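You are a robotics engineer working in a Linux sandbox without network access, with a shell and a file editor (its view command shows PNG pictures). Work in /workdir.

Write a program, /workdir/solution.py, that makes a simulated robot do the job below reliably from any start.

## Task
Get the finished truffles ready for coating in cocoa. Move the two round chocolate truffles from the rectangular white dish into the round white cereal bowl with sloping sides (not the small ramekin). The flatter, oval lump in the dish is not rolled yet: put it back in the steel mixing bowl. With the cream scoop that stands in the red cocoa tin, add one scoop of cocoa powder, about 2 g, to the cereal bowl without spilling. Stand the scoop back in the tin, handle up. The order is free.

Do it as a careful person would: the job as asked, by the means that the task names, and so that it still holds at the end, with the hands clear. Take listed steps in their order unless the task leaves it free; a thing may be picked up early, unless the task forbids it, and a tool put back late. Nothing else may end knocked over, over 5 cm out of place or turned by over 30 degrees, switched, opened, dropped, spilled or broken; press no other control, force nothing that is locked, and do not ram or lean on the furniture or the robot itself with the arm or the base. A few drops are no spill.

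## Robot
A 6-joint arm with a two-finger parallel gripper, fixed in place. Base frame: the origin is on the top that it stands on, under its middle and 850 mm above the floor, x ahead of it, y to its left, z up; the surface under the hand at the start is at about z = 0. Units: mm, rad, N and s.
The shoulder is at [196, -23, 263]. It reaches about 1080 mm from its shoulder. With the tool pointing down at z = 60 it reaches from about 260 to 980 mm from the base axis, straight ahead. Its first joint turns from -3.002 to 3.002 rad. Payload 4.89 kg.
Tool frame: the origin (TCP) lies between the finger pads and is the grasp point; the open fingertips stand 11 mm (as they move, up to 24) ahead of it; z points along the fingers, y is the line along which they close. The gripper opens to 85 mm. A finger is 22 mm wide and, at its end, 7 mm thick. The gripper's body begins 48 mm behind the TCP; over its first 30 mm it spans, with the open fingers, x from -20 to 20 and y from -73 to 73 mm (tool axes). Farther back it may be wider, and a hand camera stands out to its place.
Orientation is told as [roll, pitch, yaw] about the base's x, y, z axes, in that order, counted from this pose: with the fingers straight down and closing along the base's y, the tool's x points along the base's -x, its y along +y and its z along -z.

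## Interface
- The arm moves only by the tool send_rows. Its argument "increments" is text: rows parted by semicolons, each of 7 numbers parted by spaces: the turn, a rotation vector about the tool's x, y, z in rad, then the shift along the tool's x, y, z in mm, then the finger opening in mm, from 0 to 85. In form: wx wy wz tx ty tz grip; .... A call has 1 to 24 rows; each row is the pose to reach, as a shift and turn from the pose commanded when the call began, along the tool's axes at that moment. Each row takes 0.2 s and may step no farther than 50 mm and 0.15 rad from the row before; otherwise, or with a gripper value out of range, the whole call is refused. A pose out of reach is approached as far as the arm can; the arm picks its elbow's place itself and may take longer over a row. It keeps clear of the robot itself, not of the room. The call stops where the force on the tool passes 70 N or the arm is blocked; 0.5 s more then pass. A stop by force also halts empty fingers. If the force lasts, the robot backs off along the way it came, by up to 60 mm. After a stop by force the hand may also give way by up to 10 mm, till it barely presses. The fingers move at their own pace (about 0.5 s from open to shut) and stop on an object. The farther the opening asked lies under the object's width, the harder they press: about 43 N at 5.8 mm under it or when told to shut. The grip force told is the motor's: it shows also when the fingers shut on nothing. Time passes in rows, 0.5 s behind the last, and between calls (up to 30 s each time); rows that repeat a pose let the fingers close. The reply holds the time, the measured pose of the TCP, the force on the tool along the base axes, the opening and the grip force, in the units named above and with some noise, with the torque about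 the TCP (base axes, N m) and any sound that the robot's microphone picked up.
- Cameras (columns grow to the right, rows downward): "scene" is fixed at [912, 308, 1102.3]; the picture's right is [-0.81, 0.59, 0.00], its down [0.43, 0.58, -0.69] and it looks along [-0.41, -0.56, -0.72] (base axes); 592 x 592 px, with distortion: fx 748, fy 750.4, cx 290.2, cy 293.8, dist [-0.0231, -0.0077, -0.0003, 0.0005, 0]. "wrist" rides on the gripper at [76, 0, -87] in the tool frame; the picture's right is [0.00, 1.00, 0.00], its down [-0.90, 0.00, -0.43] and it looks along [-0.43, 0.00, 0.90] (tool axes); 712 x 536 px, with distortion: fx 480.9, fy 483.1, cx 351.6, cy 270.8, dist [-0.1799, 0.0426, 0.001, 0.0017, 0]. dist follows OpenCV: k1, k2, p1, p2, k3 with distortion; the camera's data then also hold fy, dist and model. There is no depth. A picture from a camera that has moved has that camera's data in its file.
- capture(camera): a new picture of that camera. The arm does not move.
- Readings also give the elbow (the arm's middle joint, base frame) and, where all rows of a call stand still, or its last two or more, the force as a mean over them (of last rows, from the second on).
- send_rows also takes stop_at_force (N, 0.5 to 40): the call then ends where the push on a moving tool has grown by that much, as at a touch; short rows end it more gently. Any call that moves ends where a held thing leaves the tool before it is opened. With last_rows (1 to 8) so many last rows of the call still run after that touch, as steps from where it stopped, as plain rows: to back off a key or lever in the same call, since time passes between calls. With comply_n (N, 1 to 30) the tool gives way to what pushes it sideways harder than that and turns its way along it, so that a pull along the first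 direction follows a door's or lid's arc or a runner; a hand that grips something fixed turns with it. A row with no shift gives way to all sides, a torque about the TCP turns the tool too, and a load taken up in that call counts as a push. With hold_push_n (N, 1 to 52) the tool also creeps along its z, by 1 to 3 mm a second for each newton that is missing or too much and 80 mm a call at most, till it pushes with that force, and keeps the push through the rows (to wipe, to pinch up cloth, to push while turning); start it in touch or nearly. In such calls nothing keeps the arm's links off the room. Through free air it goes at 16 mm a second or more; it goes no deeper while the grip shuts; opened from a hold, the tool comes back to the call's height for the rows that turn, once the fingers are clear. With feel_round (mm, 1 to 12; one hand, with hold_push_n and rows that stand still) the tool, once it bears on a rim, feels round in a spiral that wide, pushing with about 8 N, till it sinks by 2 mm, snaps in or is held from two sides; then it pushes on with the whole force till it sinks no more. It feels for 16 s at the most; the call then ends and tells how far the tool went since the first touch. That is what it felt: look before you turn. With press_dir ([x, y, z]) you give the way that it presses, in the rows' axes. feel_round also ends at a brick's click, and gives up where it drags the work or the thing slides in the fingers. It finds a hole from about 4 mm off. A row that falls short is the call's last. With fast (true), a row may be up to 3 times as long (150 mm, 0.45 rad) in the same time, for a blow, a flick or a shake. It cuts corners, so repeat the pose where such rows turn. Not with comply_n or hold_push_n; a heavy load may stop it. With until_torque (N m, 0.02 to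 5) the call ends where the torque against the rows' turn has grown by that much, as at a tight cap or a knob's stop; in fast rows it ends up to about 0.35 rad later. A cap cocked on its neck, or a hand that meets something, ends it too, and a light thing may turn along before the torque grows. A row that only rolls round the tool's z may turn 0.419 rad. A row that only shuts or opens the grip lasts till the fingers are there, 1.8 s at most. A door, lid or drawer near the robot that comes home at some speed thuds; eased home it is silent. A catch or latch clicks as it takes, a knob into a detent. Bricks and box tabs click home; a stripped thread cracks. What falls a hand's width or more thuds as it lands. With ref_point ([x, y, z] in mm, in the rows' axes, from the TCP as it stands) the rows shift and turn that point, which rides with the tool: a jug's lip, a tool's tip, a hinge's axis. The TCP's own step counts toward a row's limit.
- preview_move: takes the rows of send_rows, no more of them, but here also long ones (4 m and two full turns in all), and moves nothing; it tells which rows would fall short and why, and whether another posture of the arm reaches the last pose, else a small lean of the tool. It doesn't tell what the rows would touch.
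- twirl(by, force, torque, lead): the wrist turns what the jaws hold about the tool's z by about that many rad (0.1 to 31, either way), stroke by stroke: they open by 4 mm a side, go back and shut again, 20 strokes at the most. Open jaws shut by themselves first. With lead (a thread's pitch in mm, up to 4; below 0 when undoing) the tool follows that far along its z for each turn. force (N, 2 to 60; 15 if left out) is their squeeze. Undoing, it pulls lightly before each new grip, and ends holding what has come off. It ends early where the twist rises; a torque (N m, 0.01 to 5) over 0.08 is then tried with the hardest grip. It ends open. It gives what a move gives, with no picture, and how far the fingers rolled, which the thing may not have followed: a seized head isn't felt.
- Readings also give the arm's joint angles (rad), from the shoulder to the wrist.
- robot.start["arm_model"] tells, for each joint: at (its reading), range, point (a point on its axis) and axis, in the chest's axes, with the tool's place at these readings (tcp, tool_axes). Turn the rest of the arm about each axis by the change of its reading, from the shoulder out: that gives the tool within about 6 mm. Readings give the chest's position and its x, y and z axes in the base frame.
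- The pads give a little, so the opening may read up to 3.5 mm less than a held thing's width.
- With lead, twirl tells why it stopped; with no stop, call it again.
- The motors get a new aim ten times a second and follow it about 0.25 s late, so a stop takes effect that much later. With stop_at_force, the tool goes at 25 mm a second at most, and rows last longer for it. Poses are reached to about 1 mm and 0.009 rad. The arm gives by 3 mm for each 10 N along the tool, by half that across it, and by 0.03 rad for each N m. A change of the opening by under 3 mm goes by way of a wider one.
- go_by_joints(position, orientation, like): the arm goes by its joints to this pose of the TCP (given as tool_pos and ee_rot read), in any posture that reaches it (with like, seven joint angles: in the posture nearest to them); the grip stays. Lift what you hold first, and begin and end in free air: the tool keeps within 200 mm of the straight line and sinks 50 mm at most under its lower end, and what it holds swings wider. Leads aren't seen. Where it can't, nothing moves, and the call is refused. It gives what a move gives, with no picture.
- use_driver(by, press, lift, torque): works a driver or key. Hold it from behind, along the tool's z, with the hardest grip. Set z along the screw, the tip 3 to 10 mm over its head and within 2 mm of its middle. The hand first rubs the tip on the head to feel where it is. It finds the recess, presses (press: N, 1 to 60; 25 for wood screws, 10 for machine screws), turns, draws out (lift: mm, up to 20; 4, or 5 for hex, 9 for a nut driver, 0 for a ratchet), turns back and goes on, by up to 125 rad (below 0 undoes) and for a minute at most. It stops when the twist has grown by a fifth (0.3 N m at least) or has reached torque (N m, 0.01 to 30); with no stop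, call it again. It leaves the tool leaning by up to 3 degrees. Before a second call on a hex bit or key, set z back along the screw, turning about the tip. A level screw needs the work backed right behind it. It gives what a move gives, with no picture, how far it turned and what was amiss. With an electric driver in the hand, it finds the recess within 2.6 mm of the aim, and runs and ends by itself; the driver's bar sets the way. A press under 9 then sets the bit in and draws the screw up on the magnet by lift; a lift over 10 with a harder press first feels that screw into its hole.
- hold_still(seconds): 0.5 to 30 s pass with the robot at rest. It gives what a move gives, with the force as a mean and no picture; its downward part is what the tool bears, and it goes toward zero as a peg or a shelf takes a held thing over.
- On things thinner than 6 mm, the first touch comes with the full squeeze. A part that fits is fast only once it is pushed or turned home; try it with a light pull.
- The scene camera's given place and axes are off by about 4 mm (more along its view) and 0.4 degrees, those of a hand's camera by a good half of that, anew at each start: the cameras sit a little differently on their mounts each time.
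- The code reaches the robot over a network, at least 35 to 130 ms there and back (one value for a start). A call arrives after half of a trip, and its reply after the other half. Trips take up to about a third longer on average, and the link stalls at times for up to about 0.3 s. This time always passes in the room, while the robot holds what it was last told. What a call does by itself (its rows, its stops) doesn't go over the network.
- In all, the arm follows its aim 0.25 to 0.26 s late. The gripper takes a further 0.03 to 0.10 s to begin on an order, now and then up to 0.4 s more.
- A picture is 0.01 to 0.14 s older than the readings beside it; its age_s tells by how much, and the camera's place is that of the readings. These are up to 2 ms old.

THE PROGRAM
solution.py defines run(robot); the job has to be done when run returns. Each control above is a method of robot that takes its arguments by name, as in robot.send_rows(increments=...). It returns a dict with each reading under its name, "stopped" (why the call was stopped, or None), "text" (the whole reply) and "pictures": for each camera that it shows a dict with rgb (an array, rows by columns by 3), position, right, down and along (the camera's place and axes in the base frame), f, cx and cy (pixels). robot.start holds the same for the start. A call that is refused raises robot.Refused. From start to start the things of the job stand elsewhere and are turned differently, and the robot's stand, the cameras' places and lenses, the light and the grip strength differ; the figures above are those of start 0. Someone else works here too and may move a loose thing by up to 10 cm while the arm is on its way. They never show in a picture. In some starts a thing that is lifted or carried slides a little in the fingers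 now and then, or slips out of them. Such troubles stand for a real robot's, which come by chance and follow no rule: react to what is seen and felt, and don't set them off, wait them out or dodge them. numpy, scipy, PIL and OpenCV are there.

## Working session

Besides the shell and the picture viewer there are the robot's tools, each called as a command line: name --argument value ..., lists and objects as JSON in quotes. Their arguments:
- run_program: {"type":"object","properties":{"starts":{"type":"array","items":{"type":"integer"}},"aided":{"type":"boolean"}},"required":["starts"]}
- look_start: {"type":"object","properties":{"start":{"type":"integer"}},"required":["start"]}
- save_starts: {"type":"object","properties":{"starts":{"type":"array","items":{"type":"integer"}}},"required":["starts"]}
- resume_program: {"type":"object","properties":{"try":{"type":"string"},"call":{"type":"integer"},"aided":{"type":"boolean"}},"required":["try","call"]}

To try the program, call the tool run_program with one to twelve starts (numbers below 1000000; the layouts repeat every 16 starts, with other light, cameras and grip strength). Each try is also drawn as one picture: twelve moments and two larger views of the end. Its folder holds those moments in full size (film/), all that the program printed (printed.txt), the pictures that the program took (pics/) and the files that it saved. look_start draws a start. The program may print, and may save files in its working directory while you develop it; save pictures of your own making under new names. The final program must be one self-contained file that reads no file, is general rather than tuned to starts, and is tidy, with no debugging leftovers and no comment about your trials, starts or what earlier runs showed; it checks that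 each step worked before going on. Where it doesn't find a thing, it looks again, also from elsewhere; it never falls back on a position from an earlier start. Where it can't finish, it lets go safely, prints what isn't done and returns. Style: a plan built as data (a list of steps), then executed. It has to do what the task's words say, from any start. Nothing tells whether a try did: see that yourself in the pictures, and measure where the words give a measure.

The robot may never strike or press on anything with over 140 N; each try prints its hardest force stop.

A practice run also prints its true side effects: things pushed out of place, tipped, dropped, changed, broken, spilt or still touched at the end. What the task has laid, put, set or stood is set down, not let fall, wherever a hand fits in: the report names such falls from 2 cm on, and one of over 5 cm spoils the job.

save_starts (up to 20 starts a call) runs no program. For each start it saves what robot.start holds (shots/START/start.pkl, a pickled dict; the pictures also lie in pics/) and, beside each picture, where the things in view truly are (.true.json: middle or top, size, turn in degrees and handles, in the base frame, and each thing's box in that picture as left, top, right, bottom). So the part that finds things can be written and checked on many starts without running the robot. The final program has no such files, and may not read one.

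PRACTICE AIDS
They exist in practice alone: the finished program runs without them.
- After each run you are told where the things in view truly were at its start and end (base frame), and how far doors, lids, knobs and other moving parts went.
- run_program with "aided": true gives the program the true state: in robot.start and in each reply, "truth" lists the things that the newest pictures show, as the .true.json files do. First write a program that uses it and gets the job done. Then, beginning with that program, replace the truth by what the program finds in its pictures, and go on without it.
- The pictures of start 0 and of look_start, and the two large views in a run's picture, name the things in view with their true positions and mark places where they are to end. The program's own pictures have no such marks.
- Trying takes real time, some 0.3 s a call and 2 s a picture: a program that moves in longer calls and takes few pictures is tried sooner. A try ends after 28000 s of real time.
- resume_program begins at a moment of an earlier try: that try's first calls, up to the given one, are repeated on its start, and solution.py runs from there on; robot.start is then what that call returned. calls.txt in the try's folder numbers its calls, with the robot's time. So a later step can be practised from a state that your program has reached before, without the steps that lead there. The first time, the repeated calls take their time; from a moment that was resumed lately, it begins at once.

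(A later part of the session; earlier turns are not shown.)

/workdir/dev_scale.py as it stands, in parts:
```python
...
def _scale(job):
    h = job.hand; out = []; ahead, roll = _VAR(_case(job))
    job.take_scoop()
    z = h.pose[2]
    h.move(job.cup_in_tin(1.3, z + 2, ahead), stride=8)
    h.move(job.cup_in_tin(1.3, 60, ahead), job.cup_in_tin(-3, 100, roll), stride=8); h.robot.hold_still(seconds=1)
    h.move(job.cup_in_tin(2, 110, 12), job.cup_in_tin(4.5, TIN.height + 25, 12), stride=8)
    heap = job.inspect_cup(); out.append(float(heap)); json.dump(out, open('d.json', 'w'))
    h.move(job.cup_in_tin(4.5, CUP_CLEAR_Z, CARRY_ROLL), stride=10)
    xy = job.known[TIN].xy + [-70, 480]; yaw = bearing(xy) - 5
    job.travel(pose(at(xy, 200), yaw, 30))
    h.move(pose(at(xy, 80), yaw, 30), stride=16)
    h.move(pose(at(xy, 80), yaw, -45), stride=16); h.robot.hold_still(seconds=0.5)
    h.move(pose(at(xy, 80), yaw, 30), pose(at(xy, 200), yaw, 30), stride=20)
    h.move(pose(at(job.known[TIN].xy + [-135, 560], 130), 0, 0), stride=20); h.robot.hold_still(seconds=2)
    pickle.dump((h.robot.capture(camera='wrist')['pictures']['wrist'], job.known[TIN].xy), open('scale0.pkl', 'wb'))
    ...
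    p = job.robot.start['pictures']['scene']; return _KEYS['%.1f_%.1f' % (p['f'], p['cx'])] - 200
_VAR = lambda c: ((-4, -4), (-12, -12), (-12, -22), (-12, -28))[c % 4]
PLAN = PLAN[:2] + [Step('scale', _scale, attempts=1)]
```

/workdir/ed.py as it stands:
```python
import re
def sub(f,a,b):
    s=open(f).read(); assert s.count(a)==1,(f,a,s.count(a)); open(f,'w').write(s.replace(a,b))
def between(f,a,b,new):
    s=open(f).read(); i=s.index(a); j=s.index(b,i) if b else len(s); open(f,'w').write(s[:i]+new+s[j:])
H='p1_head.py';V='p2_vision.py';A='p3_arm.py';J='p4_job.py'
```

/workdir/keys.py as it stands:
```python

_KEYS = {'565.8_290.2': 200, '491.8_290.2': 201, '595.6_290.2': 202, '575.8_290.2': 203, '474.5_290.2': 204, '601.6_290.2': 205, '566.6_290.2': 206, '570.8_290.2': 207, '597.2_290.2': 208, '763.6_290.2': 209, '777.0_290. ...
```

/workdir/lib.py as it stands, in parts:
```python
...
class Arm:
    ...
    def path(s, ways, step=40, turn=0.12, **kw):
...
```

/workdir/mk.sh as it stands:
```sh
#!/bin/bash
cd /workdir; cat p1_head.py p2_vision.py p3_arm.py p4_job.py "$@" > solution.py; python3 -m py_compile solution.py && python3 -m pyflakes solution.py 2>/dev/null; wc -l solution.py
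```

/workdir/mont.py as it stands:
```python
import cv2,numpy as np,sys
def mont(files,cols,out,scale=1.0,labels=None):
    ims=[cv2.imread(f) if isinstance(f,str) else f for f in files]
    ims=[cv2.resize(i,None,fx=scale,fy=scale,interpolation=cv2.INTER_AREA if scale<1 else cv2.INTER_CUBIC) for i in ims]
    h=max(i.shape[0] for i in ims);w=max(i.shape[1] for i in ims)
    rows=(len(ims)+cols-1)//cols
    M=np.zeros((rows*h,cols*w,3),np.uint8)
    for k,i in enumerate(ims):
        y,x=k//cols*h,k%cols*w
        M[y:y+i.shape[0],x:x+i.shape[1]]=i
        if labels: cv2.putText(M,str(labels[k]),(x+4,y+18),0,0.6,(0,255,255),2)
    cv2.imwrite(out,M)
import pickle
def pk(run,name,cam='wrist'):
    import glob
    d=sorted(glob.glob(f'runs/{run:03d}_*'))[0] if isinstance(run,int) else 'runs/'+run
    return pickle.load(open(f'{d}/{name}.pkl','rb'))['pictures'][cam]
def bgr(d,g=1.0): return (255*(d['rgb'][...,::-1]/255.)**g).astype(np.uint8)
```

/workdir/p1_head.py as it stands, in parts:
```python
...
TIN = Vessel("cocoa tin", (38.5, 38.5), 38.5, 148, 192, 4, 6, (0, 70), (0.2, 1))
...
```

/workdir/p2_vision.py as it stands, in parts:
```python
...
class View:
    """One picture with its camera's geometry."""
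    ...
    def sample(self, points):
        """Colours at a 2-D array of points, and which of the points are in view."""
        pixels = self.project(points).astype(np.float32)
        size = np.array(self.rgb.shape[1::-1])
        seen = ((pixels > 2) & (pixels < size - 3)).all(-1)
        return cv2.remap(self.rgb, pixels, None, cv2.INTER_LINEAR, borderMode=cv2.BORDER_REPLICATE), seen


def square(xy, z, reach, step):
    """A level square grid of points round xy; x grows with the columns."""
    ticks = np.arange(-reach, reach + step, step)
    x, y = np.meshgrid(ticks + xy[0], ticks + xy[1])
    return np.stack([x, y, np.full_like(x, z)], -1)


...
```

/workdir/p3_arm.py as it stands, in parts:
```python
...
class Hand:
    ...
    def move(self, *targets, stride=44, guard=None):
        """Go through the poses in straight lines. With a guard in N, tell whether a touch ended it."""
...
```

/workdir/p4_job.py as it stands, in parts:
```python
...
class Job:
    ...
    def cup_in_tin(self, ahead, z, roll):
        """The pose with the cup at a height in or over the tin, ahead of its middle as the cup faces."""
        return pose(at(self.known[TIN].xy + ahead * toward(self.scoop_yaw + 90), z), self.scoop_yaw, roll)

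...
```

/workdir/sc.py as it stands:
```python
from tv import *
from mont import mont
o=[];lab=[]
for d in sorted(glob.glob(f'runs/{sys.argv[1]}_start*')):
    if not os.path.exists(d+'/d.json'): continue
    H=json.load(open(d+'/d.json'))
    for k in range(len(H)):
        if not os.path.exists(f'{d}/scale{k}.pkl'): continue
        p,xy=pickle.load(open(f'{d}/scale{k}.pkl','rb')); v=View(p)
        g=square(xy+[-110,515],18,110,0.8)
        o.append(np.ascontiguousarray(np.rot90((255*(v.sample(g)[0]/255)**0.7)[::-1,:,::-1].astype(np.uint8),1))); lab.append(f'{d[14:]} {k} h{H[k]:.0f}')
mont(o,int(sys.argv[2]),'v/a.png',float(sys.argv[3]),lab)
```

run_program --starts '[200,201,202,203,204,205,206,207,208,209,210,211]'

```text
start 200: the program ran to its end; ended at 91 s after 31 calls; force stops 0; side effects: cocoa scoop is still touched; something was spilt; picture: runs/028_start200/film.png
truly, at the start (base frame, mm): chocolate truffle middle [688.0, -537.0, 20.0]; cereal bowl middle [612.0, -327.0, 34.0], turned -156.0 degrees; chocolate truffle middle [683.0, -587.0, 21.0]; truffle mix lump middle [633.0, -636.0, 16.0]; steel mixing bowl middle [247.0, -613.0, 55.0], turned 6.0 degrees; cream scoop middle [507.0, -150.0, 96.0], turned 180.0 degrees; red cocoa tin middle [530.0, -150.0, 74.0], turned -90.0 degrees; chocolate truffle mix middle [249.0, -610.0, 17.0]; food processor bowl middle [333.0, -261.0, 73.0], turned -155.0 degrees; wooden spatula middle [367.0, -249.0, 85.0], turned 10.0 degrees
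truly, at the end (base frame, mm): chocolate truffle middle [688.0, -537.0, 20.0]; cereal bowl middle [612.0, -327.0, 34.0], turned -156.0 degrees; chocolate truffle middle [683.0, -587.0, 21.0]; truffle mix lump middle [633.0, -636.0, 16.0]; steel mixing bowl middle [247.0, -613.0, 55.0], turned 6.0 degrees; cream scoop middle [392.0, 403.0, 205.0], turned -89.0 degrees; red cocoa tin middle [529.0, -150.0, 74.0], turned -90.0 degrees; kitchen scale middle [420.0, 360.0, 9.0], turned -90.0 degrees; kitchen scale tare button middle [334.0, 305.0, 19.0], slid to -0.0 (shut 0.0, open 2.0); ramekin middle [220.0, 160.0, 23.0], turned -90.0 degrees
truly, parts that move: kitchen scale tare button slides from 0 (shut) to 2 (open) mm: -0 at the start, -0 to -0 on the way, -0 at the end
All done.

start 201: the program ran to its end; ended at 97 s after 33 calls; force stops 0; side effects: cocoa scoop is still touched; something was spilt; picture: runs/028_start201/film.png
truly, at the start (base frame, mm): chocolate truffle middle [688.0, -487.0, 20.0]; cereal bowl middle [635.0, -264.0, 34.0], turned -164.0 degrees; chocolate truffle middle [683.0, -537.0, 21.0]; truffle mix lump middle [633.0, -586.0, 16.0]; steel mixing bowl middle [320.0, -583.0, 55.0], turned 89.0 degrees; cream scoop middle [507.0, -100.0, 96.0], turned 180.0 degrees; red cocoa tin middle [530.0, -100.0, 74.0], turned -90.0 degrees; wooden spatula middle [367.0, -199.0, 85.0], turned 10.0 degrees; food processor bowl middle [333.0, -211.0, 73.0], turned -155.0 degrees; chocolate truffle mix middle [317.0, -581.0, 17.0]
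truly, at the end (base frame, mm): chocolate truffle middle [688.0, -487.0, 20.0]; cereal bowl middle [635.0, -264.0, 34.0], turned -164.0 degrees; chocolate truffle middle [683.0, -537.0, 21.0]; truffle mix lump middle [633.0, -586.0, 16.0]; steel mixing bowl middle [320.0, -583.0, 55.0], turned 89.0 degrees; cream scoop middle [395.0, 452.0, 203.0], turned -13.0 degrees; red cocoa tin middle [529.0, -100.0, 74.0], turned -90.0 degrees; kitchen scale middle [420.0, 410.0, 9.0], turned -90.0 degrees; kitchen scale tare button middle [334.0, 355.0, 19.0], slid to -0.0 (shut 0.0, open 2.0); ramekin middle [220.0, 210.0, 23.0], turned -90.0 degrees
truly, parts that move: kitchen scale tare button slides from 0 (shut) to 2 (open) mm: -0 at the start, -0 to -0 on the way, -0 at the end
All done.

start 202: the program ran to its end; ended at 99 s after 34 calls; force stops 0; side effects: cocoa scoop is still touched; picture: runs/028_start202/film.png
truly, at the start (base frame, mm): chocolate truffle middle [688.0, -538.0, 20.0]; cereal bowl middle [615.0, -355.0, 34.0], turned 13.0 degrees; chocolate truffle middle [683.0, -588.0, 21.0]; truffle mix lump middle [633.0, -636.0, 16.0]; steel mixing bowl middle [283.0, -599.0, 55.0], turned 97.0 degrees; cream scoop middle [507.0, -150.0, 96.0], turned 180.0 degrees; red cocoa tin middle [530.0, -150.0, 74.0], turned -90.0 degrees; wooden spatula middle [366.0, -249.0, 85.0], turned 10.0 degrees; food processor bowl middle [333.0, -261.0, 73.0], turned -155.0 degrees; sponge middle [330.0, 0.0, 16.0]
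truly, at the end (base frame, mm): chocolate truffle middle [688.0, -538.0, 20.0]; cereal bowl middle [615.0, -355.0, 34.0], turned 13.0 degrees; chocolate truffle middle [683.0, -588.0, 21.0]; truffle mix lump middle [633.0, -636.0, 16.0]; steel mixing bowl middle [283.0, -599.0, 55.0], turned 97.0 degrees; cream scoop middle [395.0, 403.0, 205.0], turned 166.0 degrees; red cocoa tin middle [530.0, -150.0, 74.0], turned -90.0 degrees; kitchen scale middle [420.0, 360.0, 9.0], turned -90.0 degrees; kitchen scale tare button middle [334.0, 305.0, 19.0], slid to -0.0 (shut 0.0, open 2.0)
truly, parts that move: kitchen scale tare button slides from 0 (shut) to 2 (open) mm: -0 at the start, -0 to -0 on the way, -0 at the end
All done.

start 203: the program ran to its end; ended at 94 s after 32 calls; force stops 0; side effects: cocoa scoop is still touched; picture: runs/028_start203/film.png
truly, at the start (base frame, mm): chocolate truffle middle [688.0, -437.0, 20.0]; cereal bowl middle [667.0, -243.0, 34.0], turned 84.0 degrees; chocolate truffle middle [683.0, -487.0, 21.0]; truffle mix lump middle [633.0, -536.0, 16.0]; steel mixing bowl middle [285.0, -509.0, 55.0], turned -75.0 degrees; cream scoop middle [507.0, -50.0, 96.0], turned 180.0 degrees; red cocoa tin middle [530.0, -50.0, 74.0], turned -90.0 degrees; cocoa tin top [530.0, -50.0, 4.0], turned -90.0 degrees; wooden spatula middle [367.0, -149.0, 85.0], turned 10.0 degrees; food processor bowl middle [333.0, -161.0, 73.0], turned -155.0 degrees
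truly, at the end (base frame, mm): chocolate truffle middle [688.0, -437.0, 20.0]; cereal bowl middle [667.0, -243.0, 34.0], turned 84.0 degrees; chocolate truffle middle [683.0, -487.0, 21.0]; truffle mix lump middle [633.0, -536.0, 16.0]; steel mixing bowl middle [285.0, -509.0, 55.0], turned -75.0 degrees; cream scoop middle [395.0, 505.0, 206.0], turned -2.0 degrees; red cocoa tin middle [529.0, -50.0, 74.0], turned -90.0 degrees; kitchen scale middle [420.0, 460.0, 9.0], turned -90.0 degrees; kitchen scale tare button middle [334.0, 405.0, 19.0], slid to -0.0 (shut 0.0, open 2.0); ramekin middle [220.0, 260.0, 23.0], turned -90.0 degrees
truly, parts that move: kitchen scale tare button slides from 0 (shut) to 2 (open) mm: -0 at the start, -0 to -0 on the way, -0 at the end
All done.

start 204: the program ran to its end; ended at 96 s after 33 calls; force stops 0; side effects: cocoa scoop is still touched; something was spilt; picture: runs/028_start204/film.png
truly, at the start (base frame, mm): chocolate truffle middle [688.0, -487.0, 20.0]; cereal bowl middle [587.0, -306.0, 34.0], turned -104.0 degrees; chocolate truffle middle [683.0, -537.0, 21.0]; truffle mix lump middle [633.0, -586.0, 16.0]; steel mixing bowl middle [298.0, -585.0, 55.0], turned -70.0 degrees; cream scoop middle [507.0, -100.0, 96.0], turned 180.0 degrees; red cocoa tin middle [530.0, -100.0, 74.0], turned -90.0 degrees; cocoa tin top [530.0, -100.0, 4.0], turned -90.0 degrees; wooden spatula middle [367.0, -199.0, 85.0], turned 10.0 degrees; sponge middle [330.0, 50.0, 16.0]; food processor bowl middle [333.0, -211.0, 73.0], turned -155.0 degrees
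truly, at the end (base frame, mm): chocolate truffle middle [688.0, -487.0, 20.0]; cereal bowl middle [587.0, -306.0, 34.0], turned -104.0 degrees; chocolate truffle middle [683.0, -537.0, 21.0]; truffle mix lump middle [633.0, -586.0, 16.0]; steel mixing bowl middle [298.0, -585.0, 55.0], turned -70.0 degrees; cream scoop middle [396.0, 457.0, 205.0], turned -153.0 degrees; red cocoa tin middle [529.0, -100.0, 74.0], turned -90.0 degrees; kitchen scale middle [420.0, 410.0, 9.0], turned -90.0 degrees; kitchen scale tare button middle [334.0, 355.0, 19.0], slid to -0.0 (shut 0.0, open 2.0); ramekin middle [220.0, 210.0, 23.0], turned -90.0 degrees
truly, parts that move: kitchen scale tare button slides from 0 (shut) to 2 (open) mm: -0 at the start, -0 to -0 on the way, -0 at the end
All done.

start 205: the program ran to its end; ended at 92 s after 31 calls; force stops 0; side effects: cocoa scoop is still touched; something was spilt; picture: runs/028_start205/film.png
truly, at the start (base frame, mm): chocolate truffle middle [688.0, -488.0, 20.0]; cereal bowl middle [597.0, -264.0, 34.0], turned 133.0 degrees; chocolate truffle middle [683.0, -538.0, 21.0]; truffle mix lump middle [633.0, -586.0, 16.0]; steel mixing bowl middle [313.0, -552.0, 55.0], turned -67.0 degrees; cream scoop middle [507.0, -100.0, 96.0], turned 180.0 degrees; red cocoa tin middle [530.0, -100.0, 74.0], turned -90.0 degrees; cocoa tin top [530.0, -100.0, 4.0], turned -90.0 degrees; wooden spatula middle [366.0, -199.0, 85.0], turned 10.0 degrees
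truly, at the end (base frame, mm): chocolate truffle middle [688.0, -488.0, 20.0]; cereal bowl middle [597.0, -264.0, 34.0], turned 133.0 degrees; chocolate truffle middle [683.0, -538.0, 21.0]; truffle mix lump middle [633.0, -586.0, 16.0]; steel mixing bowl middle [313.0, -552.0, 55.0], turned -67.0 degrees; cream scoop middle [392.0, 452.0, 205.0], turned -30.0 degrees; red cocoa tin middle [527.0, -100.0, 74.0], turned -90.0 degrees; kitchen scale middle [420.0, 410.0, 9.0], turned -90.0 degrees; kitchen scale tare button middle [334.0, 355.0, 19.0], slid to -0.0 (shut 0.0, open 2.0); ramekin middle [220.0, 210.0, 23.0], turned -90.0 degrees
truly, parts that move: kitchen scale tare button slides from 0 (shut) to 2 (open) mm: -0 at the start, -0 to -0 on the way, -0 at the end
All done.

start 206: the program ran to its end; ended at 93 s after 32 calls; force stops 0; side effects: cocoa scoop is still touched; something was spilt; picture: runs/028_start206/film.png
truly, at the start (base frame, mm): chocolate truffle middle [688.0, -487.0, 20.0]; cereal bowl middle [571.0, -263.0, 34.0], turned 99.0 degrees; chocolate truffle middle [683.0, -537.0, 21.0]; truffle mix lump middle [633.0, -586.0, 16.0]; steel mixing bowl middle [316.0, -599.0, 55.0], turned -101.0 degrees; cream scoop middle [507.0, -100.0, 96.0], turned 180.0 degrees; red cocoa tin middle [530.0, -100.0, 74.0], turned -90.0 degrees; wooden spatula middle [367.0, -199.0, 85.0], turned 10.0 degrees; food processor bowl middle [333.0, -211.0, 73.0], turned -155.0 degrees
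truly, at the end (base frame, mm): chocolate truffle middle [688.0, -487.0, 20.0]; cereal bowl middle [571.0, -263.0, 34.0], turned 99.0 degrees; chocolate truffle middle [683.0, -537.0, 21.0]; truffle mix lump middle [633.0, -586.0, 16.0]; steel mixing bowl middle [316.0, -599.0, 55.0], turned -101.0 degrees; cream scoop middle [392.0, 452.0, 207.0], turned -175.0 degrees; red cocoa tin middle [520.0, -98.0, 76.0], turned -93.0 degrees; kitchen scale middle [420.0, 410.0, 9.0], turned -90.0 degrees; kitchen scale tare button middle [334.0, 355.0, 19.0], slid to -0.0 (shut 0.0, open 2.0); lid middle [190.0, 450.0, 59.0], turned -90.0 degrees; food box middle [190.0, 450.0, 30.0], turned -90.0 degrees; ramekin middle [220.0, 210.0, 23.0], turned -90.0 degrees
truly, parts that move: kitchen scale tare button slides from 0 (shut) to 2 (open) mm: -0 at the start, -0 to -0 on the way, -0 at the end
All done.

start 207: the program ran to its end; ended at 100 s after 34 calls; force stops 0; side effects: cocoa scoop is still touched; picture: runs/028_start207/film.png
truly, at the start (base frame, mm): chocolate truffle middle [688.0, -488.0, 20.0]; cereal bowl middle [647.0, -324.0, 34.0], turned -80.0 degrees; chocolate truffle middle [683.0, -538.0, 21.0]; truffle mix lump middle [633.0, -586.0, 16.0]; steel mixing bowl middle [165.0, -553.0, 55.0], turned 97.0 degrees; cream scoop middle [507.0, -100.0, 96.0], turned 180.0 degrees; red cocoa tin middle [530.0, -100.0, 74.0], turned -90.0 degrees; cocoa tin top [530.0, -100.0, 4.0], turned -90.0 degrees; chocolate truffle mix middle [162.0, -552.0, 17.0]
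truly, at the end (base frame, mm): chocolate truffle middle [688.0, -488.0, 20.0]; cereal bowl middle [647.0, -324.0, 34.0], turned -80.0 degrees; chocolate truffle middle [683.0, -538.0, 21.0]; truffle mix lump middle [633.0, -586.0, 16.0]; steel mixing bowl middle [165.0, -553.0, 55.0], turned 97.0 degrees; cream scoop middle [392.0, 453.0, 208.0], turned -37.0 degrees; red cocoa tin middle [529.0, -100.0, 74.0], turned -90.0 degrees; kitchen scale middle [420.0, 410.0, 9.0], turned -90.0 degrees; kitchen scale tare button middle [334.0, 355.0, 19.0], slid to -0.0 (shut 0.0, open 2.0); ramekin middle [220.0, 210.0, 23.0], turned -90.0 degrees
truly, parts that move: kitchen scale tare button slides from 0 (shut) to 2 (open) mm: -0 at the start, -0 to -0 on the way, -0 at the end
All done.

start 208: the program ran to its end; ended at 97 s after 33 calls; force stops 0; side effects: cocoa scoop is still touched; something was spilt; picture: runs/028_start208/film.png
truly, at the start (base frame, mm): chocolate truffle middle [688.0, -537.0, 20.0]; cereal bowl middle [636.0, -379.0, 34.0], turned 5.0 degrees; chocolate truffle middle [683.0, -587.0, 21.0]; truffle mix lump middle [633.0, -636.0, 16.0]; steel mixing bowl middle [248.0, -574.0, 55.0], turned 81.0 degrees; cream scoop middle [507.0, -150.0, 96.0], turned 180.0 degrees; red cocoa tin middle [530.0, -150.0, 74.0], turned -90.0 degrees; sponge middle [330.0, 0.0, 16.0]; wooden spatula middle [367.0, -249.0, 85.0], turned 10.0 degrees
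truly, at the end (base frame, mm): chocolate truffle middle [688.0, -537.0, 20.0]; cereal bowl middle [636.0, -379.0, 34.0], turned 5.0 degrees; chocolate truffle middle [683.0, -587.0, 21.0]; truffle mix lump middle [633.0, -636.0, 16.0]; steel mixing bowl middle [248.0, -574.0, 55.0], turned 81.0 degrees; cream scoop middle [395.0, 403.0, 206.0], turned -56.0 degrees; red cocoa tin middle [528.0, -151.0, 74.0], turned -90.0 degrees; kitchen scale middle [420.0, 360.0, 9.0], turned -90.0 degrees; kitchen scale tare button middle [334.0, 305.0, 19.0], slid to -0.0 (shut 0.0, open 2.0); ramekin middle [220.0, 160.0, 23.0], turned -90.0 degrees
truly, parts that move: kitchen scale tare button slides from 0 (shut) to 2 (open) mm: -0 at the start, -0 to -0 on the way, -0 at the end
All done.

start 209: the program ran to its end; ended at 92 s after 31 calls; force stops 0; side effects: cocoa scoop is still touched; something was spilt; picture: runs/028_start209/film.png
truly, at the start (base frame, mm): chocolate truffle middle [688.0, -537.0, 20.0]; cereal bowl middle [686.0, -288.0, 34.0], turned -8.0 degrees; chocolate truffle middle [683.0, -587.0, 21.0]; truffle mix lump middle [633.0, -636.0, 16.0]; steel mixing bowl middle [280.0, -658.0, 55.0], turned 179.0 degrees; cream scoop middle [507.0, -150.0, 96.0], turned 180.0 degrees; red cocoa tin middle [530.0, -150.0, 74.0], turned -90.0 degrees; wooden spatula middle [367.0, -249.0, 85.0], turned 10.0 degrees; food processor bowl middle [333.0, -261.0, 73.0], turned -155.0 degrees; chocolate truffle mix middle [278.0, -661.0, 17.0]
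truly, at the end (base frame, mm): chocolate truffle middle [688.0, -537.0, 20.0]; cereal bowl middle [686.0, -288.0, 34.0], turned -8.0 degrees; chocolate truffle middle [683.0, -587.0, 21.0]; truffle mix lump middle [633.0, -636.0, 16.0]; steel mixing bowl middle [280.0, -658.0, 55.0], turned 179.0 degrees; cream scoop middle [395.0, 405.0, 206.0], turned -7.0 degrees; red cocoa tin middle [529.0, -150.0, 74.0], turned -90.0 degrees; kitchen scale middle [420.0, 360.0, 9.0], turned -90.0 degrees; kitchen scale tare button middle [334.0, 305.0, 19.0], slid to -0.0 (shut 0.0, open 2.0); ramekin middle [220.0, 160.0, 23.0], turned -90.0 degrees
truly, parts that move: kitchen scale tare button slides from 0 (shut) to 2 (open) mm: -0 at the start, -0 to -0 on the way, -0 at the end
All done.

start 210: the program ran to its end; ended at 98 s after 34 calls; force stops 0; side effects: cocoa scoop is still touched; something was spilt; picture: runs/028_start210/film.png
truly, at the start (base frame, mm): chocolate truffle middle [688.0, -488.0, 20.0]; cereal bowl middle [628.0, -304.0, 34.0], turned -97.0 degrees; chocolate truffle middle [683.0, -538.0, 21.0]; truffle mix lump middle [633.0, -586.0, 16.0]; steel mixing bowl middle [151.0, -516.0, 55.0], turned 85.0 degrees; cream scoop middle [507.0, -100.0, 96.0], turned 180.0 degrees; red cocoa tin middle [530.0, -100.0, 74.0], turned -90.0 degrees; wooden spatula middle [366.0, -199.0, 85.0], turned 10.0 degrees; food processor bowl middle [333.0, -211.0, 73.0], turned -155.0 degrees; chocolate truffle mix middle [148.0, -514.0, 17.0]
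truly, at the end (base frame, mm): chocolate truffle middle [688.0, -488.0, 20.0]; cereal bowl middle [628.0, -304.0, 34.0], turned -97.0 degrees; chocolate truffle middle [683.0, -538.0, 21.0]; truffle mix lump middle [633.0, -586.0, 16.0]; steel mixing bowl middle [151.0, -516.0, 55.0], turned 85.0 degrees; cream scoop middle [396.0, 455.0, 206.0], turned 16.0 degrees; red cocoa tin middle [528.0, -100.0, 74.0], turned -90.0 degrees; kitchen scale middle [420.0, 410.0, 9.0], turned -90.0 degrees; kitchen scale tare button middle [334.0, 355.0, 19.0], slid to -0.0 (shut 0.0, open 2.0)
truly, parts that move: kitchen scale tare button slides from 0 (shut) to 2 (open) mm: -0 at the start, -0 to -0 on the way, -0 at the end
All done.

start 211: the program ran to its end; ended at 100 s after 34 calls; force stops 0; side effects: cocoa scoop is still touched; something was spilt; picture: runs/028_start211/film.png
truly, at the start (base frame, mm): chocolate truffle middle [688.0, -537.0, 20.0]; cereal bowl middle [684.0, -234.0, 34.0], turned -177.0 degrees; chocolate truffle middle [683.0, -587.0, 21.0]; truffle mix lump middle [633.0, -636.0, 16.0]; steel mixing bowl middle [342.0, -577.0, 55.0], turned 94.0 degrees; cream scoop middle [507.0, -150.0, 96.0], turned 180.0 degrees; red cocoa tin middle [530.0, -150.0, 74.0], turned -90.0 degrees; wooden spatula middle [367.0, -249.0, 85.0], turned 10.0 degrees; food processor bowl middle [333.0, -261.0, 73.0], turned -155.0 degrees
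truly, at the end (base frame, mm): chocolate truffle middle [688.0, -537.0, 20.0]; cereal bowl middle [684.0, -234.0, 34.0], turned -177.0 degrees; chocolate truffle middle [683.0, -587.0, 21.0]; truffle mix lump middle [633.0, -636.0, 16.0]; steel mixing bowl middle [342.0, -577.0, 55.0], turned 94.0 degrees; cream scoop middle [392.0, 399.0, 205.0], turned -154.0 degrees; red cocoa tin middle [530.0, -150.0, 74.0], turned -90.0 degrees; kitchen scale middle [420.0, 360.0, 9.0], turned -90.0 degrees; kitchen scale tare button middle [334.0, 305.0, 19.0], slid to -0.0 (shut 0.0, open 2.0); ramekin middle [220.0, 160.0, 23.0], turned -90.0 degrees
truly, parts that move: kitchen scale tare button slides from 0 (shut) to 2 (open) mm: -0 at the start, -0 to -0 on the way, -0 at the end
All done.
```

```bash
cd /workdir && python3 sc.py 028 4 0.7
```

```text
(no output)
```

View /workdir/v/a.png

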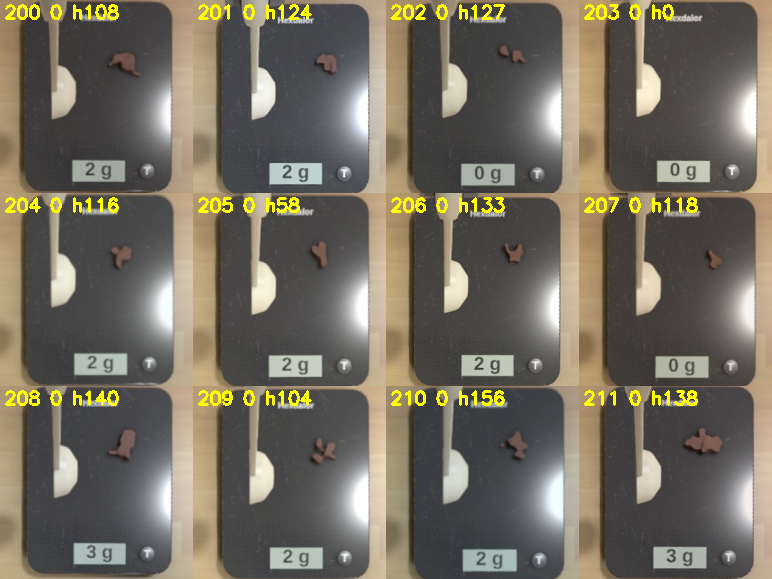

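```bash
cd /workdir; python3 - <<'EOF'
from ed import *
between('dev_scale.py',"    h.move(job.cup_in_tin(1.3, z + 2","    heap = job","""    h.move(job.cup_in_tin(2, 30, 12), job.cup_in_tin(2, 42, roll), job.cup_in_tin(2, 75, roll), job.cup_in_tin(4.5, TIN.height + 25, 12), stride=8)
""")
sub('dev_scale.py',"((-4, -4), (-12, -12), (-12, -22), (-12, -28))[c % 4]","(0, (-8, -12)[c % 2])")
EOF
./mk.sh dev.py keys.py dev_scale.py
cat > sa.py <<'EOF'
from tv import *
for r in sys.argv[1:]:
    o=[]
    for d in sorted(glob.glob(f'runs/{r}_start*')):
        if not os.path.exists(f'{d}/scale0.pkl'): continue
        p,xy=pickle.load(open(f'{d}/scale0.pkl','rb')); v=View(p)
        c=cv2.GaussianBlur(v.sample(square(xy+[-65,482],24,36,0.5))[0],(0,0),1); bg=np.median(c.reshape(-1,3),0); q=c/bg
        o.append(f"{d[14:]}:{((q[...,0]>1.22*q[...,2])).sum()/4:.0f}")
    print(r,*o)
EOF
python3 sa.py 026 027 028
```

```text
1167 solution.py
026 200:636 201:748 202:789 203:702 204:580 205:422 206:521 207:495 209:454 214:782 215:603
027 200:472 201:590 202:736 203:746 204:545 205:617 206:630 207:622 208:668 209:656 210:580 211:666
028 200:581 201:412 202:332 203:0 204:424 205:404 206:358 207:250 208:618 209:487 210:496 211:826
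```

run_program --starts '[200,201,202,203,204,205,206,207,208,209,210,211]'

```text
start 200: the program ran to its end; ended at 84 s after 29 calls; force stops 0; side effects: cocoa scoop is still touched; something was spilt; picture: runs/029_start200/film.png
truly, at the start (base frame, mm): chocolate truffle middle [688.0, -537.0, 20.0]; cereal bowl middle [612.0, -327.0, 34.0], turned -156.0 degrees; chocolate truffle middle [683.0, -587.0, 21.0]; truffle mix lump middle [633.0, -636.0, 16.0]; steel mixing bowl middle [247.0, -613.0, 55.0], turned 6.0 degrees; cream scoop middle [507.0, -150.0, 96.0], turned 180.0 degrees; red cocoa tin middle [530.0, -150.0, 74.0], turned -90.0 degrees; chocolate truffle mix middle [249.0, -610.0, 17.0]; food processor bowl middle [333.0, -261.0, 73.0], turned -155.0 degrees; wooden spatula middle [367.0, -249.0, 85.0], turned 10.0 degrees
truly, at the end (base frame, mm): chocolate truffle middle [688.0, -537.0, 20.0]; cereal bowl middle [612.0, -327.0, 34.0], turned -156.0 degrees; chocolate truffle middle [683.0, -587.0, 21.0]; truffle mix lump middle [633.0, -636.0, 16.0]; steel mixing bowl middle [247.0, -613.0, 55.0], turned 6.0 degrees; cream scoop middle [392.0, 402.0, 207.0], turned -126.0 degrees; red cocoa tin middle [529.0, -150.0, 74.0], turned -90.0 degrees; kitchen scale middle [420.0, 360.0, 9.0], turned -90.0 degrees; kitchen scale tare button middle [334.0, 305.0, 19.0], slid to -0.0 (shut 0.0, open 2.0); ramekin middle [220.0, 160.0, 23.0], turned -90.0 degrees
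truly, parts that move: kitchen scale tare button slides from 0 (shut) to 2 (open) mm: -0 at the start, -0 to -0 on the way, -0 at the end
All done.

start 201: the program ran to its end; ended at 90 s after 31 calls; force stops 0; side effects: cocoa scoop is still touched; something was spilt; picture: runs/029_start201/film.png
truly, at the start (base frame, mm): chocolate truffle middle [688.0, -487.0, 20.0]; cereal bowl middle [635.0, -264.0, 34.0], turned -164.0 degrees; chocolate truffle middle [683.0, -537.0, 21.0]; truffle mix lump middle [633.0, -586.0, 16.0]; steel mixing bowl middle [320.0, -583.0, 55.0], turned 89.0 degrees; cream scoop middle [507.0, -100.0, 96.0], turned 180.0 degrees; red cocoa tin middle [530.0, -100.0, 74.0], turned -90.0 degrees; wooden spatula middle [367.0, -199.0, 85.0], turned 10.0 degrees; food processor bowl middle [333.0, -211.0, 73.0], turned -155.0 degrees; chocolate truffle mix middle [317.0, -581.0, 17.0]
truly, at the end (base frame, mm): chocolate truffle middle [688.0, -487.0, 20.0]; cereal bowl middle [635.0, -264.0, 34.0], turned -164.0 degrees; chocolate truffle middle [683.0, -537.0, 21.0]; truffle mix lump middle [633.0, -586.0, 16.0]; steel mixing bowl middle [320.0, -583.0, 55.0], turned 89.0 degrees; cream scoop middle [393.0, 453.0, 208.0], turned 7.0 degrees; red cocoa tin middle [530.0, -100.0, 74.0], turned -90.0 degrees; kitchen scale middle [420.0, 410.0, 9.0], turned -90.0 degrees; kitchen scale tare button middle [334.0, 355.0, 19.0], slid to -0.0 (shut 0.0, open 2.0); ramekin middle [220.0, 210.0, 23.0], turned -90.0 degrees
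truly, parts that move: kitchen scale tare button slides from 0 (shut) to 2 (open) mm: -0 at the start, -0 to -0 on the way, -0 at the end
All done.

start 202: the program ran to its end; ended at 89 s after 31 calls; force stops 0; side effects: cocoa scoop is still touched; something was spilt; picture: runs/029_start202/film.png
truly, at the start (base frame, mm): chocolate truffle middle [688.0, -538.0, 20.0]; cereal bowl middle [615.0, -355.0, 34.0], turned 13.0 degrees; chocolate truffle middle [683.0, -588.0, 21.0]; truffle mix lump middle [633.0, -636.0, 16.0]; steel mixing bowl middle [283.0, -599.0, 55.0], turned 97.0 degrees; cream scoop middle [507.0, -150.0, 96.0], turned 180.0 degrees; red cocoa tin middle [530.0, -150.0, 74.0], turned -90.0 degrees; wooden spatula middle [366.0, -249.0, 85.0], turned 10.0 degrees; food processor bowl middle [333.0, -261.0, 73.0], turned -155.0 degrees; sponge middle [330.0, 0.0, 16.0]
truly, at the end (base frame, mm): chocolate truffle middle [688.0, -538.0, 20.0]; cereal bowl middle [615.0, -355.0, 34.0], turned 13.0 degrees; chocolate truffle middle [683.0, -588.0, 21.0]; truffle mix lump middle [633.0, -636.0, 16.0]; steel mixing bowl middle [283.0, -599.0, 55.0], turned 97.0 degrees; cream scoop middle [397.0, 403.0, 207.0], turned -148.0 degrees; red cocoa tin middle [530.0, -150.0, 74.0], turned -90.0 degrees; kitchen scale middle [420.0, 360.0, 9.0], turned -90.0 degrees; kitchen scale tare button middle [334.0, 305.0, 19.0], slid to -0.0 (shut 0.0, open 2.0)
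truly, parts that move: kitchen scale tare button slides from 0 (shut) to 2 (open) mm: -0 at the start, -0 to -0 on the way, -0 at the end
All done.

start 203: the program ran to its end; ended at 84 s after 29 calls; force stops 0; side effects: cocoa scoop is still touched; something was spilt; picture: runs/029_start203/film.png
truly, at the start (base frame, mm): chocolate truffle middle [688.0, -437.0, 20.0]; cereal bowl middle [667.0, -243.0, 34.0], turned 84.0 degrees; chocolate truffle middle [683.0, -487.0, 21.0]; truffle mix lump middle [633.0, -536.0, 16.0]; steel mixing bowl middle [285.0, -509.0, 55.0], turned -75.0 degrees; cream scoop middle [507.0, -50.0, 96.0], turned 180.0 degrees; red cocoa tin middle [530.0, -50.0, 74.0], turned -90.0 degrees; cocoa tin top [530.0, -50.0, 4.0], turned -90.0 degrees; wooden spatula middle [367.0, -149.0, 85.0], turned 10.0 degrees; food processor bowl middle [333.0, -161.0, 73.0], turned -155.0 degrees
truly, at the end (base frame, mm): chocolate truffle middle [688.0, -437.0, 20.0]; cereal bowl middle [667.0, -243.0, 34.0], turned 84.0 degrees; chocolate truffle middle [683.0, -487.0, 21.0]; truffle mix lump middle [633.0, -536.0, 16.0]; steel mixing bowl middle [285.0, -509.0, 55.0], turned -75.0 degrees; cream scoop middle [398.0, 505.0, 206.0], turned -29.0 degrees; red cocoa tin middle [530.0, -50.0, 74.0], turned -90.0 degrees; kitchen scale middle [420.0, 460.0, 9.0], turned -90.0 degrees; kitchen scale tare button middle [334.0, 405.0, 19.0], slid to -0.0 (shut 0.0, open 2.0)
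truly, parts that move: kitchen scale tare button slides from 0 (shut) to 2 (open) mm: -0 at the start, -0 to -0 on the way, -0 at the end
All done.

start 204: the program ran to its end; ended at 88 s after 31 calls; force stops 0; side effects: cocoa scoop is still touched; something was spilt; picture: runs/029_start204/film.png
truly, at the start (base frame, mm): chocolate truffle middle [688.0, -487.0, 20.0]; cereal bowl middle [587.0, -306.0, 34.0], turned -104.0 degrees; chocolate truffle middle [683.0, -537.0, 21.0]; truffle mix lump middle [633.0, -586.0, 16.0]; steel mixing bowl middle [298.0, -585.0, 55.0], turned -70.0 degrees; cream scoop middle [507.0, -100.0, 96.0], turned 180.0 degrees; red cocoa tin middle [530.0, -100.0, 74.0], turned -90.0 degrees; cocoa tin top [530.0, -100.0, 4.0], turned -90.0 degrees; wooden spatula middle [367.0, -199.0, 85.0], turned 10.0 degrees; sponge middle [330.0, 50.0, 16.0]; food processor bowl middle [333.0, -211.0, 73.0], turned -155.0 degrees
truly, at the end (base frame, mm): chocolate truffle middle [688.0, -487.0, 20.0]; cereal bowl middle [587.0, -306.0, 34.0], turned -104.0 degrees; chocolate truffle middle [683.0, -537.0, 21.0]; truffle mix lump middle [633.0, -586.0, 16.0]; steel mixing bowl middle [298.0, -585.0, 55.0], turned -70.0 degrees; cream scoop middle [391.0, 453.0, 208.0], turned -2.0 degrees; red cocoa tin middle [530.0, -100.0, 74.0], turned -90.0 degrees; kitchen scale middle [420.0, 410.0, 9.0], turned -90.0 degrees; kitchen scale tare button middle [334.0, 355.0, 19.0], slid to -0.0 (shut 0.0, open 2.0); ramekin middle [220.0, 210.0, 23.0], turned -90.0 degrees
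truly, parts that move: kitchen scale tare button slides from 0 (shut) to 2 (open) mm: -0 at the start, -0 to -0 on the way, -0 at the end
All done.

start 205: the program ran to its end; ended at 90 s after 31 calls; force stops 0; side effects: cocoa scoop is still touched; something was spilt; picture: runs/029_start205/film.png
truly, at the start (base frame, mm): chocolate truffle middle [688.0, -488.0, 20.0]; cereal bowl middle [597.0, -264.0, 34.0], turned 133.0 degrees; chocolate truffle middle [683.0, -538.0, 21.0]; truffle mix lump middle [633.0, -586.0, 16.0]; steel mixing bowl middle [313.0, -552.0, 55.0], turned -67.0 degrees; cream scoop middle [507.0, -100.0, 96.0], turned 180.0 degrees; red cocoa tin middle [530.0, -100.0, 74.0], turned -90.0 degrees; cocoa tin top [530.0, -100.0, 4.0], turned -90.0 degrees; wooden spatula middle [366.0, -199.0, 85.0], turned 10.0 degrees
truly, at the end (base frame, mm): chocolate truffle middle [688.0, -488.0, 20.0]; cereal bowl middle [597.0, -264.0, 34.0], turned 133.0 degrees; chocolate truffle middle [683.0, -538.0, 21.0]; truffle mix lump middle [633.0, -586.0, 16.0]; steel mixing bowl middle [313.0, -552.0, 55.0], turned -67.0 degrees; cream scoop middle [392.0, 452.0, 204.0], turned -168.0 degrees; red cocoa tin middle [529.0, -100.0, 74.0], turned -90.0 degrees; kitchen scale middle [420.0, 410.0, 9.0], turned -90.0 degrees; kitchen scale tare button middle [334.0, 355.0, 19.0], slid to -0.0 (shut 0.0, open 2.0)
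truly, parts that move: kitchen scale tare button slides from 0 (shut) to 2 (open) mm: -0 at the start, -0 to -0 on the way, -0 at the end
All done.

start 206: the program ran to its end; ended at 84 s after 29 calls; force stops 0; side effects: cocoa scoop is still touched; something was spilt; picture: runs/029_start206/film.png
truly, at the start (base frame, mm): chocolate truffle middle [688.0, -487.0, 20.0]; cereal bowl middle [571.0, -263.0, 34.0], turned 99.0 degrees; chocolate truffle middle [683.0, -537.0, 21.0]; truffle mix lump middle [633.0, -586.0, 16.0]; steel mixing bowl middle [316.0, -599.0, 55.0], turned -101.0 degrees; cream scoop middle [507.0, -100.0, 96.0], turned 180.0 degrees; red cocoa tin middle [530.0, -100.0, 74.0], turned -90.0 degrees; wooden spatula middle [367.0, -199.0, 85.0], turned 10.0 degrees; food processor bowl middle [333.0, -211.0, 73.0], turned -155.0 degrees
truly, at the end (base frame, mm): chocolate truffle middle [688.0, -487.0, 20.0]; cereal bowl middle [571.0, -263.0, 34.0], turned 99.0 degrees; chocolate truffle middle [683.0, -537.0, 21.0]; truffle mix lump middle [633.0, -586.0, 16.0]; steel mixing bowl middle [316.0, -599.0, 55.0], turned -101.0 degrees; cream scoop middle [393.0, 452.0, 206.0], turned -165.0 degrees; red cocoa tin middle [530.0, -100.0, 74.0], turned -90.0 degrees; kitchen scale middle [420.0, 410.0, 9.0], turned -90.0 degrees; kitchen scale tare button middle [334.0, 355.0, 19.0], slid to -0.0 (shut 0.0, open 2.0); lid middle [190.0, 450.0, 59.0], turned -90.0 degrees; food box middle [190.0, 450.0, 30.0], turned -90.0 degrees; ramekin middle [220.0, 210.0, 23.0], turned -90.0 degrees
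truly, parts that move: kitchen scale tare button slides from 0 (shut) to 2 (open) mm: -0 at the start, -0 to -0 on the way, -0 at the end
All done.

start 207: the program ran to its end; ended at 90 s after 31 calls; force stops 0; side effects: cocoa scoop is still touched; something was spilt; picture: runs/029_start207/film.png
truly, at the start (base frame, mm): chocolate truffle middle [688.0, -488.0, 20.0]; cereal bowl middle [647.0, -324.0, 34.0], turned -80.0 degrees; chocolate truffle middle [683.0, -538.0, 21.0]; truffle mix lump middle [633.0, -586.0, 16.0]; steel mixing bowl middle [165.0, -553.0, 55.0], turned 97.0 degrees; cream scoop middle [507.0, -100.0, 96.0], turned 180.0 degrees; red cocoa tin middle [530.0, -100.0, 74.0], turned -90.0 degrees; cocoa tin top [530.0, -100.0, 4.0], turned -90.0 degrees; chocolate truffle mix middle [162.0, -552.0, 17.0]
truly, at the end (base frame, mm): chocolate truffle middle [688.0, -488.0, 20.0]; cereal bowl middle [647.0, -324.0, 34.0], turned -80.0 degrees; chocolate truffle middle [683.0, -538.0, 21.0]; truffle mix lump middle [633.0, -586.0, 16.0]; steel mixing bowl middle [165.0, -553.0, 55.0], turned 97.0 degrees; cream scoop middle [393.0, 453.0, 207.0], turned -91.0 degrees; red cocoa tin middle [530.0, -100.0, 74.0], turned -90.0 degrees; kitchen scale middle [420.0, 410.0, 9.0], turned -90.0 degrees; kitchen scale tare button middle [334.0, 355.0, 19.0], slid to -0.0 (shut 0.0, open 2.0); ramekin middle [220.0, 210.0, 23.0], turned -90.0 degrees
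truly, parts that move: kitchen scale tare button slides from 0 (shut) to 2 (open) mm: -0 at the start, -0 to -0 on the way, -0 at the end
All done.

start 208: the program ran to its end; ended at 89 s after 31 calls; force stops 0; side effects: cocoa scoop is still touched; something was spilt; picture: runs/029_start208/film.png
truly, at the start (base frame, mm): chocolate truffle middle [688.0, -537.0, 20.0]; cereal bowl middle [636.0, -379.0, 34.0], turned 5.0 degrees; chocolate truffle middle [683.0, -587.0, 21.0]; truffle mix lump middle [633.0, -636.0, 16.0]; steel mixing bowl middle [248.0, -574.0, 55.0], turned 81.0 degrees; cream scoop middle [507.0, -150.0, 96.0], turned 180.0 degrees; red cocoa tin middle [530.0, -150.0, 74.0], turned -90.0 degrees; sponge middle [330.0, 0.0, 16.0]; wooden spatula middle [367.0, -249.0, 85.0], turned 10.0 degrees
truly, at the end (base frame, mm): chocolate truffle middle [688.0, -537.0, 20.0]; cereal bowl middle [636.0, -379.0, 34.0], turned 5.0 degrees; chocolate truffle middle [683.0, -587.0, 21.0]; truffle mix lump middle [633.0, -636.0, 16.0]; steel mixing bowl middle [248.0, -574.0, 55.0], turned 81.0 degrees; cream scoop middle [392.0, 406.0, 204.0], turned -42.0 degrees; red cocoa tin middle [529.0, -150.0, 74.0], turned -90.0 degrees; kitchen scale middle [420.0, 360.0, 9.0], turned -90.0 degrees; kitchen scale tare button middle [334.0, 305.0, 19.0], slid to -0.0 (shut 0.0, open 2.0); ramekin middle [220.0, 160.0, 23.0], turned -90.0 degrees
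truly, parts that move: kitchen scale tare button slides from 0 (shut) to 2 (open) mm: -0 at the start, -0 to -0 on the way, -0 at the end
All done.

start 209: the program ran to its end; ended at 85 s after 29 calls; force stops 0; side effects: cocoa scoop is still touched; something was spilt; picture: runs/029_start209/film.png
truly, at the start (base frame, mm): chocolate truffle middle [688.0, -537.0, 20.0]; cereal bowl middle [686.0, -288.0, 34.0], turned -8.0 degrees; chocolate truffle middle [683.0, -587.0, 21.0]; truffle mix lump middle [633.0, -636.0, 16.0]; steel mixing bowl middle [280.0, -658.0, 55.0], turned 179.0 degrees; cream scoop middle [507.0, -150.0, 96.0], turned 180.0 degrees; red cocoa tin middle [530.0, -150.0, 74.0], turned -90.0 degrees; wooden spatula middle [367.0, -249.0, 85.0], turned 10.0 degrees; food processor bowl middle [333.0, -261.0, 73.0], turned -155.0 degrees; chocolate truffle mix middle [278.0, -661.0, 17.0]
truly, at the end (base frame, mm): chocolate truffle middle [688.0, -537.0, 20.0]; cereal bowl middle [686.0, -288.0, 34.0], turned -8.0 degrees; chocolate truffle middle [683.0, -587.0, 21.0]; truffle mix lump middle [633.0, -636.0, 16.0]; steel mixing bowl middle [280.0, -658.0, 55.0], turned 179.0 degrees; cream scoop middle [396.0, 405.0, 207.0], turned -15.0 degrees; red cocoa tin middle [530.0, -150.0, 74.0], turned -90.0 degrees; kitchen scale middle [420.0, 360.0, 9.0], turned -90.0 degrees; kitchen scale tare button middle [334.0, 305.0, 19.0], slid to -0.0 (shut 0.0, open 2.0)
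truly, parts that move: kitchen scale tare button slides from 0 (shut) to 2 (open) mm: -0 at the start, -0 to -0 on the way, -0 at the end
All done.

start 210: the program ran to its end; ended at 89 s after 31 calls; force stops 0; side effects: cocoa scoop is still touched; something was spilt; picture: runs/029_start210/film.png
truly, at the start (base frame, mm): chocolate truffle middle [688.0, -488.0, 20.0]; cereal bowl middle [628.0, -304.0, 34.0], turned -97.0 degrees; chocolate truffle middle [683.0, -538.0, 21.0]; truffle mix lump middle [633.0, -586.0, 16.0]; steel mixing bowl middle [151.0, -516.0, 55.0], turned 85.0 degrees; cream scoop middle [507.0, -100.0, 96.0], turned 180.0 degrees; red cocoa tin middle [530.0, -100.0, 74.0], turned -90.0 degrees; wooden spatula middle [366.0, -199.0, 85.0], turned 10.0 degrees; food processor bowl middle [333.0, -211.0, 73.0], turned -155.0 degrees; chocolate truffle mix middle [148.0, -514.0, 17.0]
truly, at the end (base frame, mm): chocolate truffle middle [688.0, -488.0, 20.0]; cereal bowl middle [628.0, -304.0, 34.0], turned -97.0 degrees; chocolate truffle middle [683.0, -538.0, 21.0]; truffle mix lump middle [633.0, -586.0, 16.0]; steel mixing bowl middle [151.0, -516.0, 55.0], turned 85.0 degrees; cream scoop middle [397.0, 454.0, 207.0], turned 71.0 degrees; red cocoa tin middle [530.0, -100.0, 74.0], turned -90.0 degrees; kitchen scale middle [420.0, 410.0, 9.0], turned -90.0 degrees; kitchen scale tare button middle [334.0, 355.0, 19.0], slid to -0.0 (shut 0.0, open 2.0)
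truly, parts that move: kitchen scale tare button slides from 0 (shut) to 2 (open) mm: -0 at the start, -0 to -0 on the way, -0 at the end
All done.

start 211: the program ran to its end; ended at 89 s after 31 calls; force stops 0; side effects: cocoa scoop is still touched; something was spilt; picture: runs/029_start211/film.png
truly, at the start (base frame, mm): chocolate truffle middle [688.0, -537.0, 20.0]; cereal bowl middle [684.0, -234.0, 34.0], turned -177.0 degrees; chocolate truffle middle [683.0, -587.0, 21.0]; truffle mix lump middle [633.0, -636.0, 16.0]; steel mixing bowl middle [342.0, -577.0, 55.0], turned 94.0 degrees; cream scoop middle [507.0, -150.0, 96.0], turned 180.0 degrees; red cocoa tin middle [530.0, -150.0, 74.0], turned -90.0 degrees; wooden spatula middle [367.0, -249.0, 85.0], turned 10.0 degrees; food processor bowl middle [333.0, -261.0, 73.0], turned -155.0 degrees
truly, at the end (base frame, mm): chocolate truffle middle [688.0, -537.0, 20.0]; cereal bowl middle [684.0, -234.0, 34.0], turned -177.0 degrees; chocolate truffle middle [683.0, -587.0, 21.0]; truffle mix lump middle [633.0, -636.0, 16.0]; steel mixing bowl middle [342.0, -577.0, 55.0], turned 94.0 degrees; cream scoop middle [392.0, 402.0, 208.0], turned -46.0 degrees; red cocoa tin middle [530.0, -150.0, 74.0], turned -90.0 degrees; kitchen scale middle [420.0, 360.0, 9.0], turned -90.0 degrees; kitchen scale tare button middle [334.0, 305.0, 19.0], slid to -0.0 (shut 0.0, open 2.0); ramekin middle [220.0, 160.0, 23.0], turned -90.0 degrees
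truly, parts that move: kitchen scale tare button slides from 0 (shut) to 2 (open) mm: -0 at the start, -0 to -0 on the way, -0 at the end
All done.
```

```bash
cd /workdir && python3 sc.py 029 6 0.7; python3 sa.py 029
```

```text
029 200:592 201:726 202:676 203:685 204:706 205:674 206:571 207:427 208:475 209:572 210:507 211:577
```

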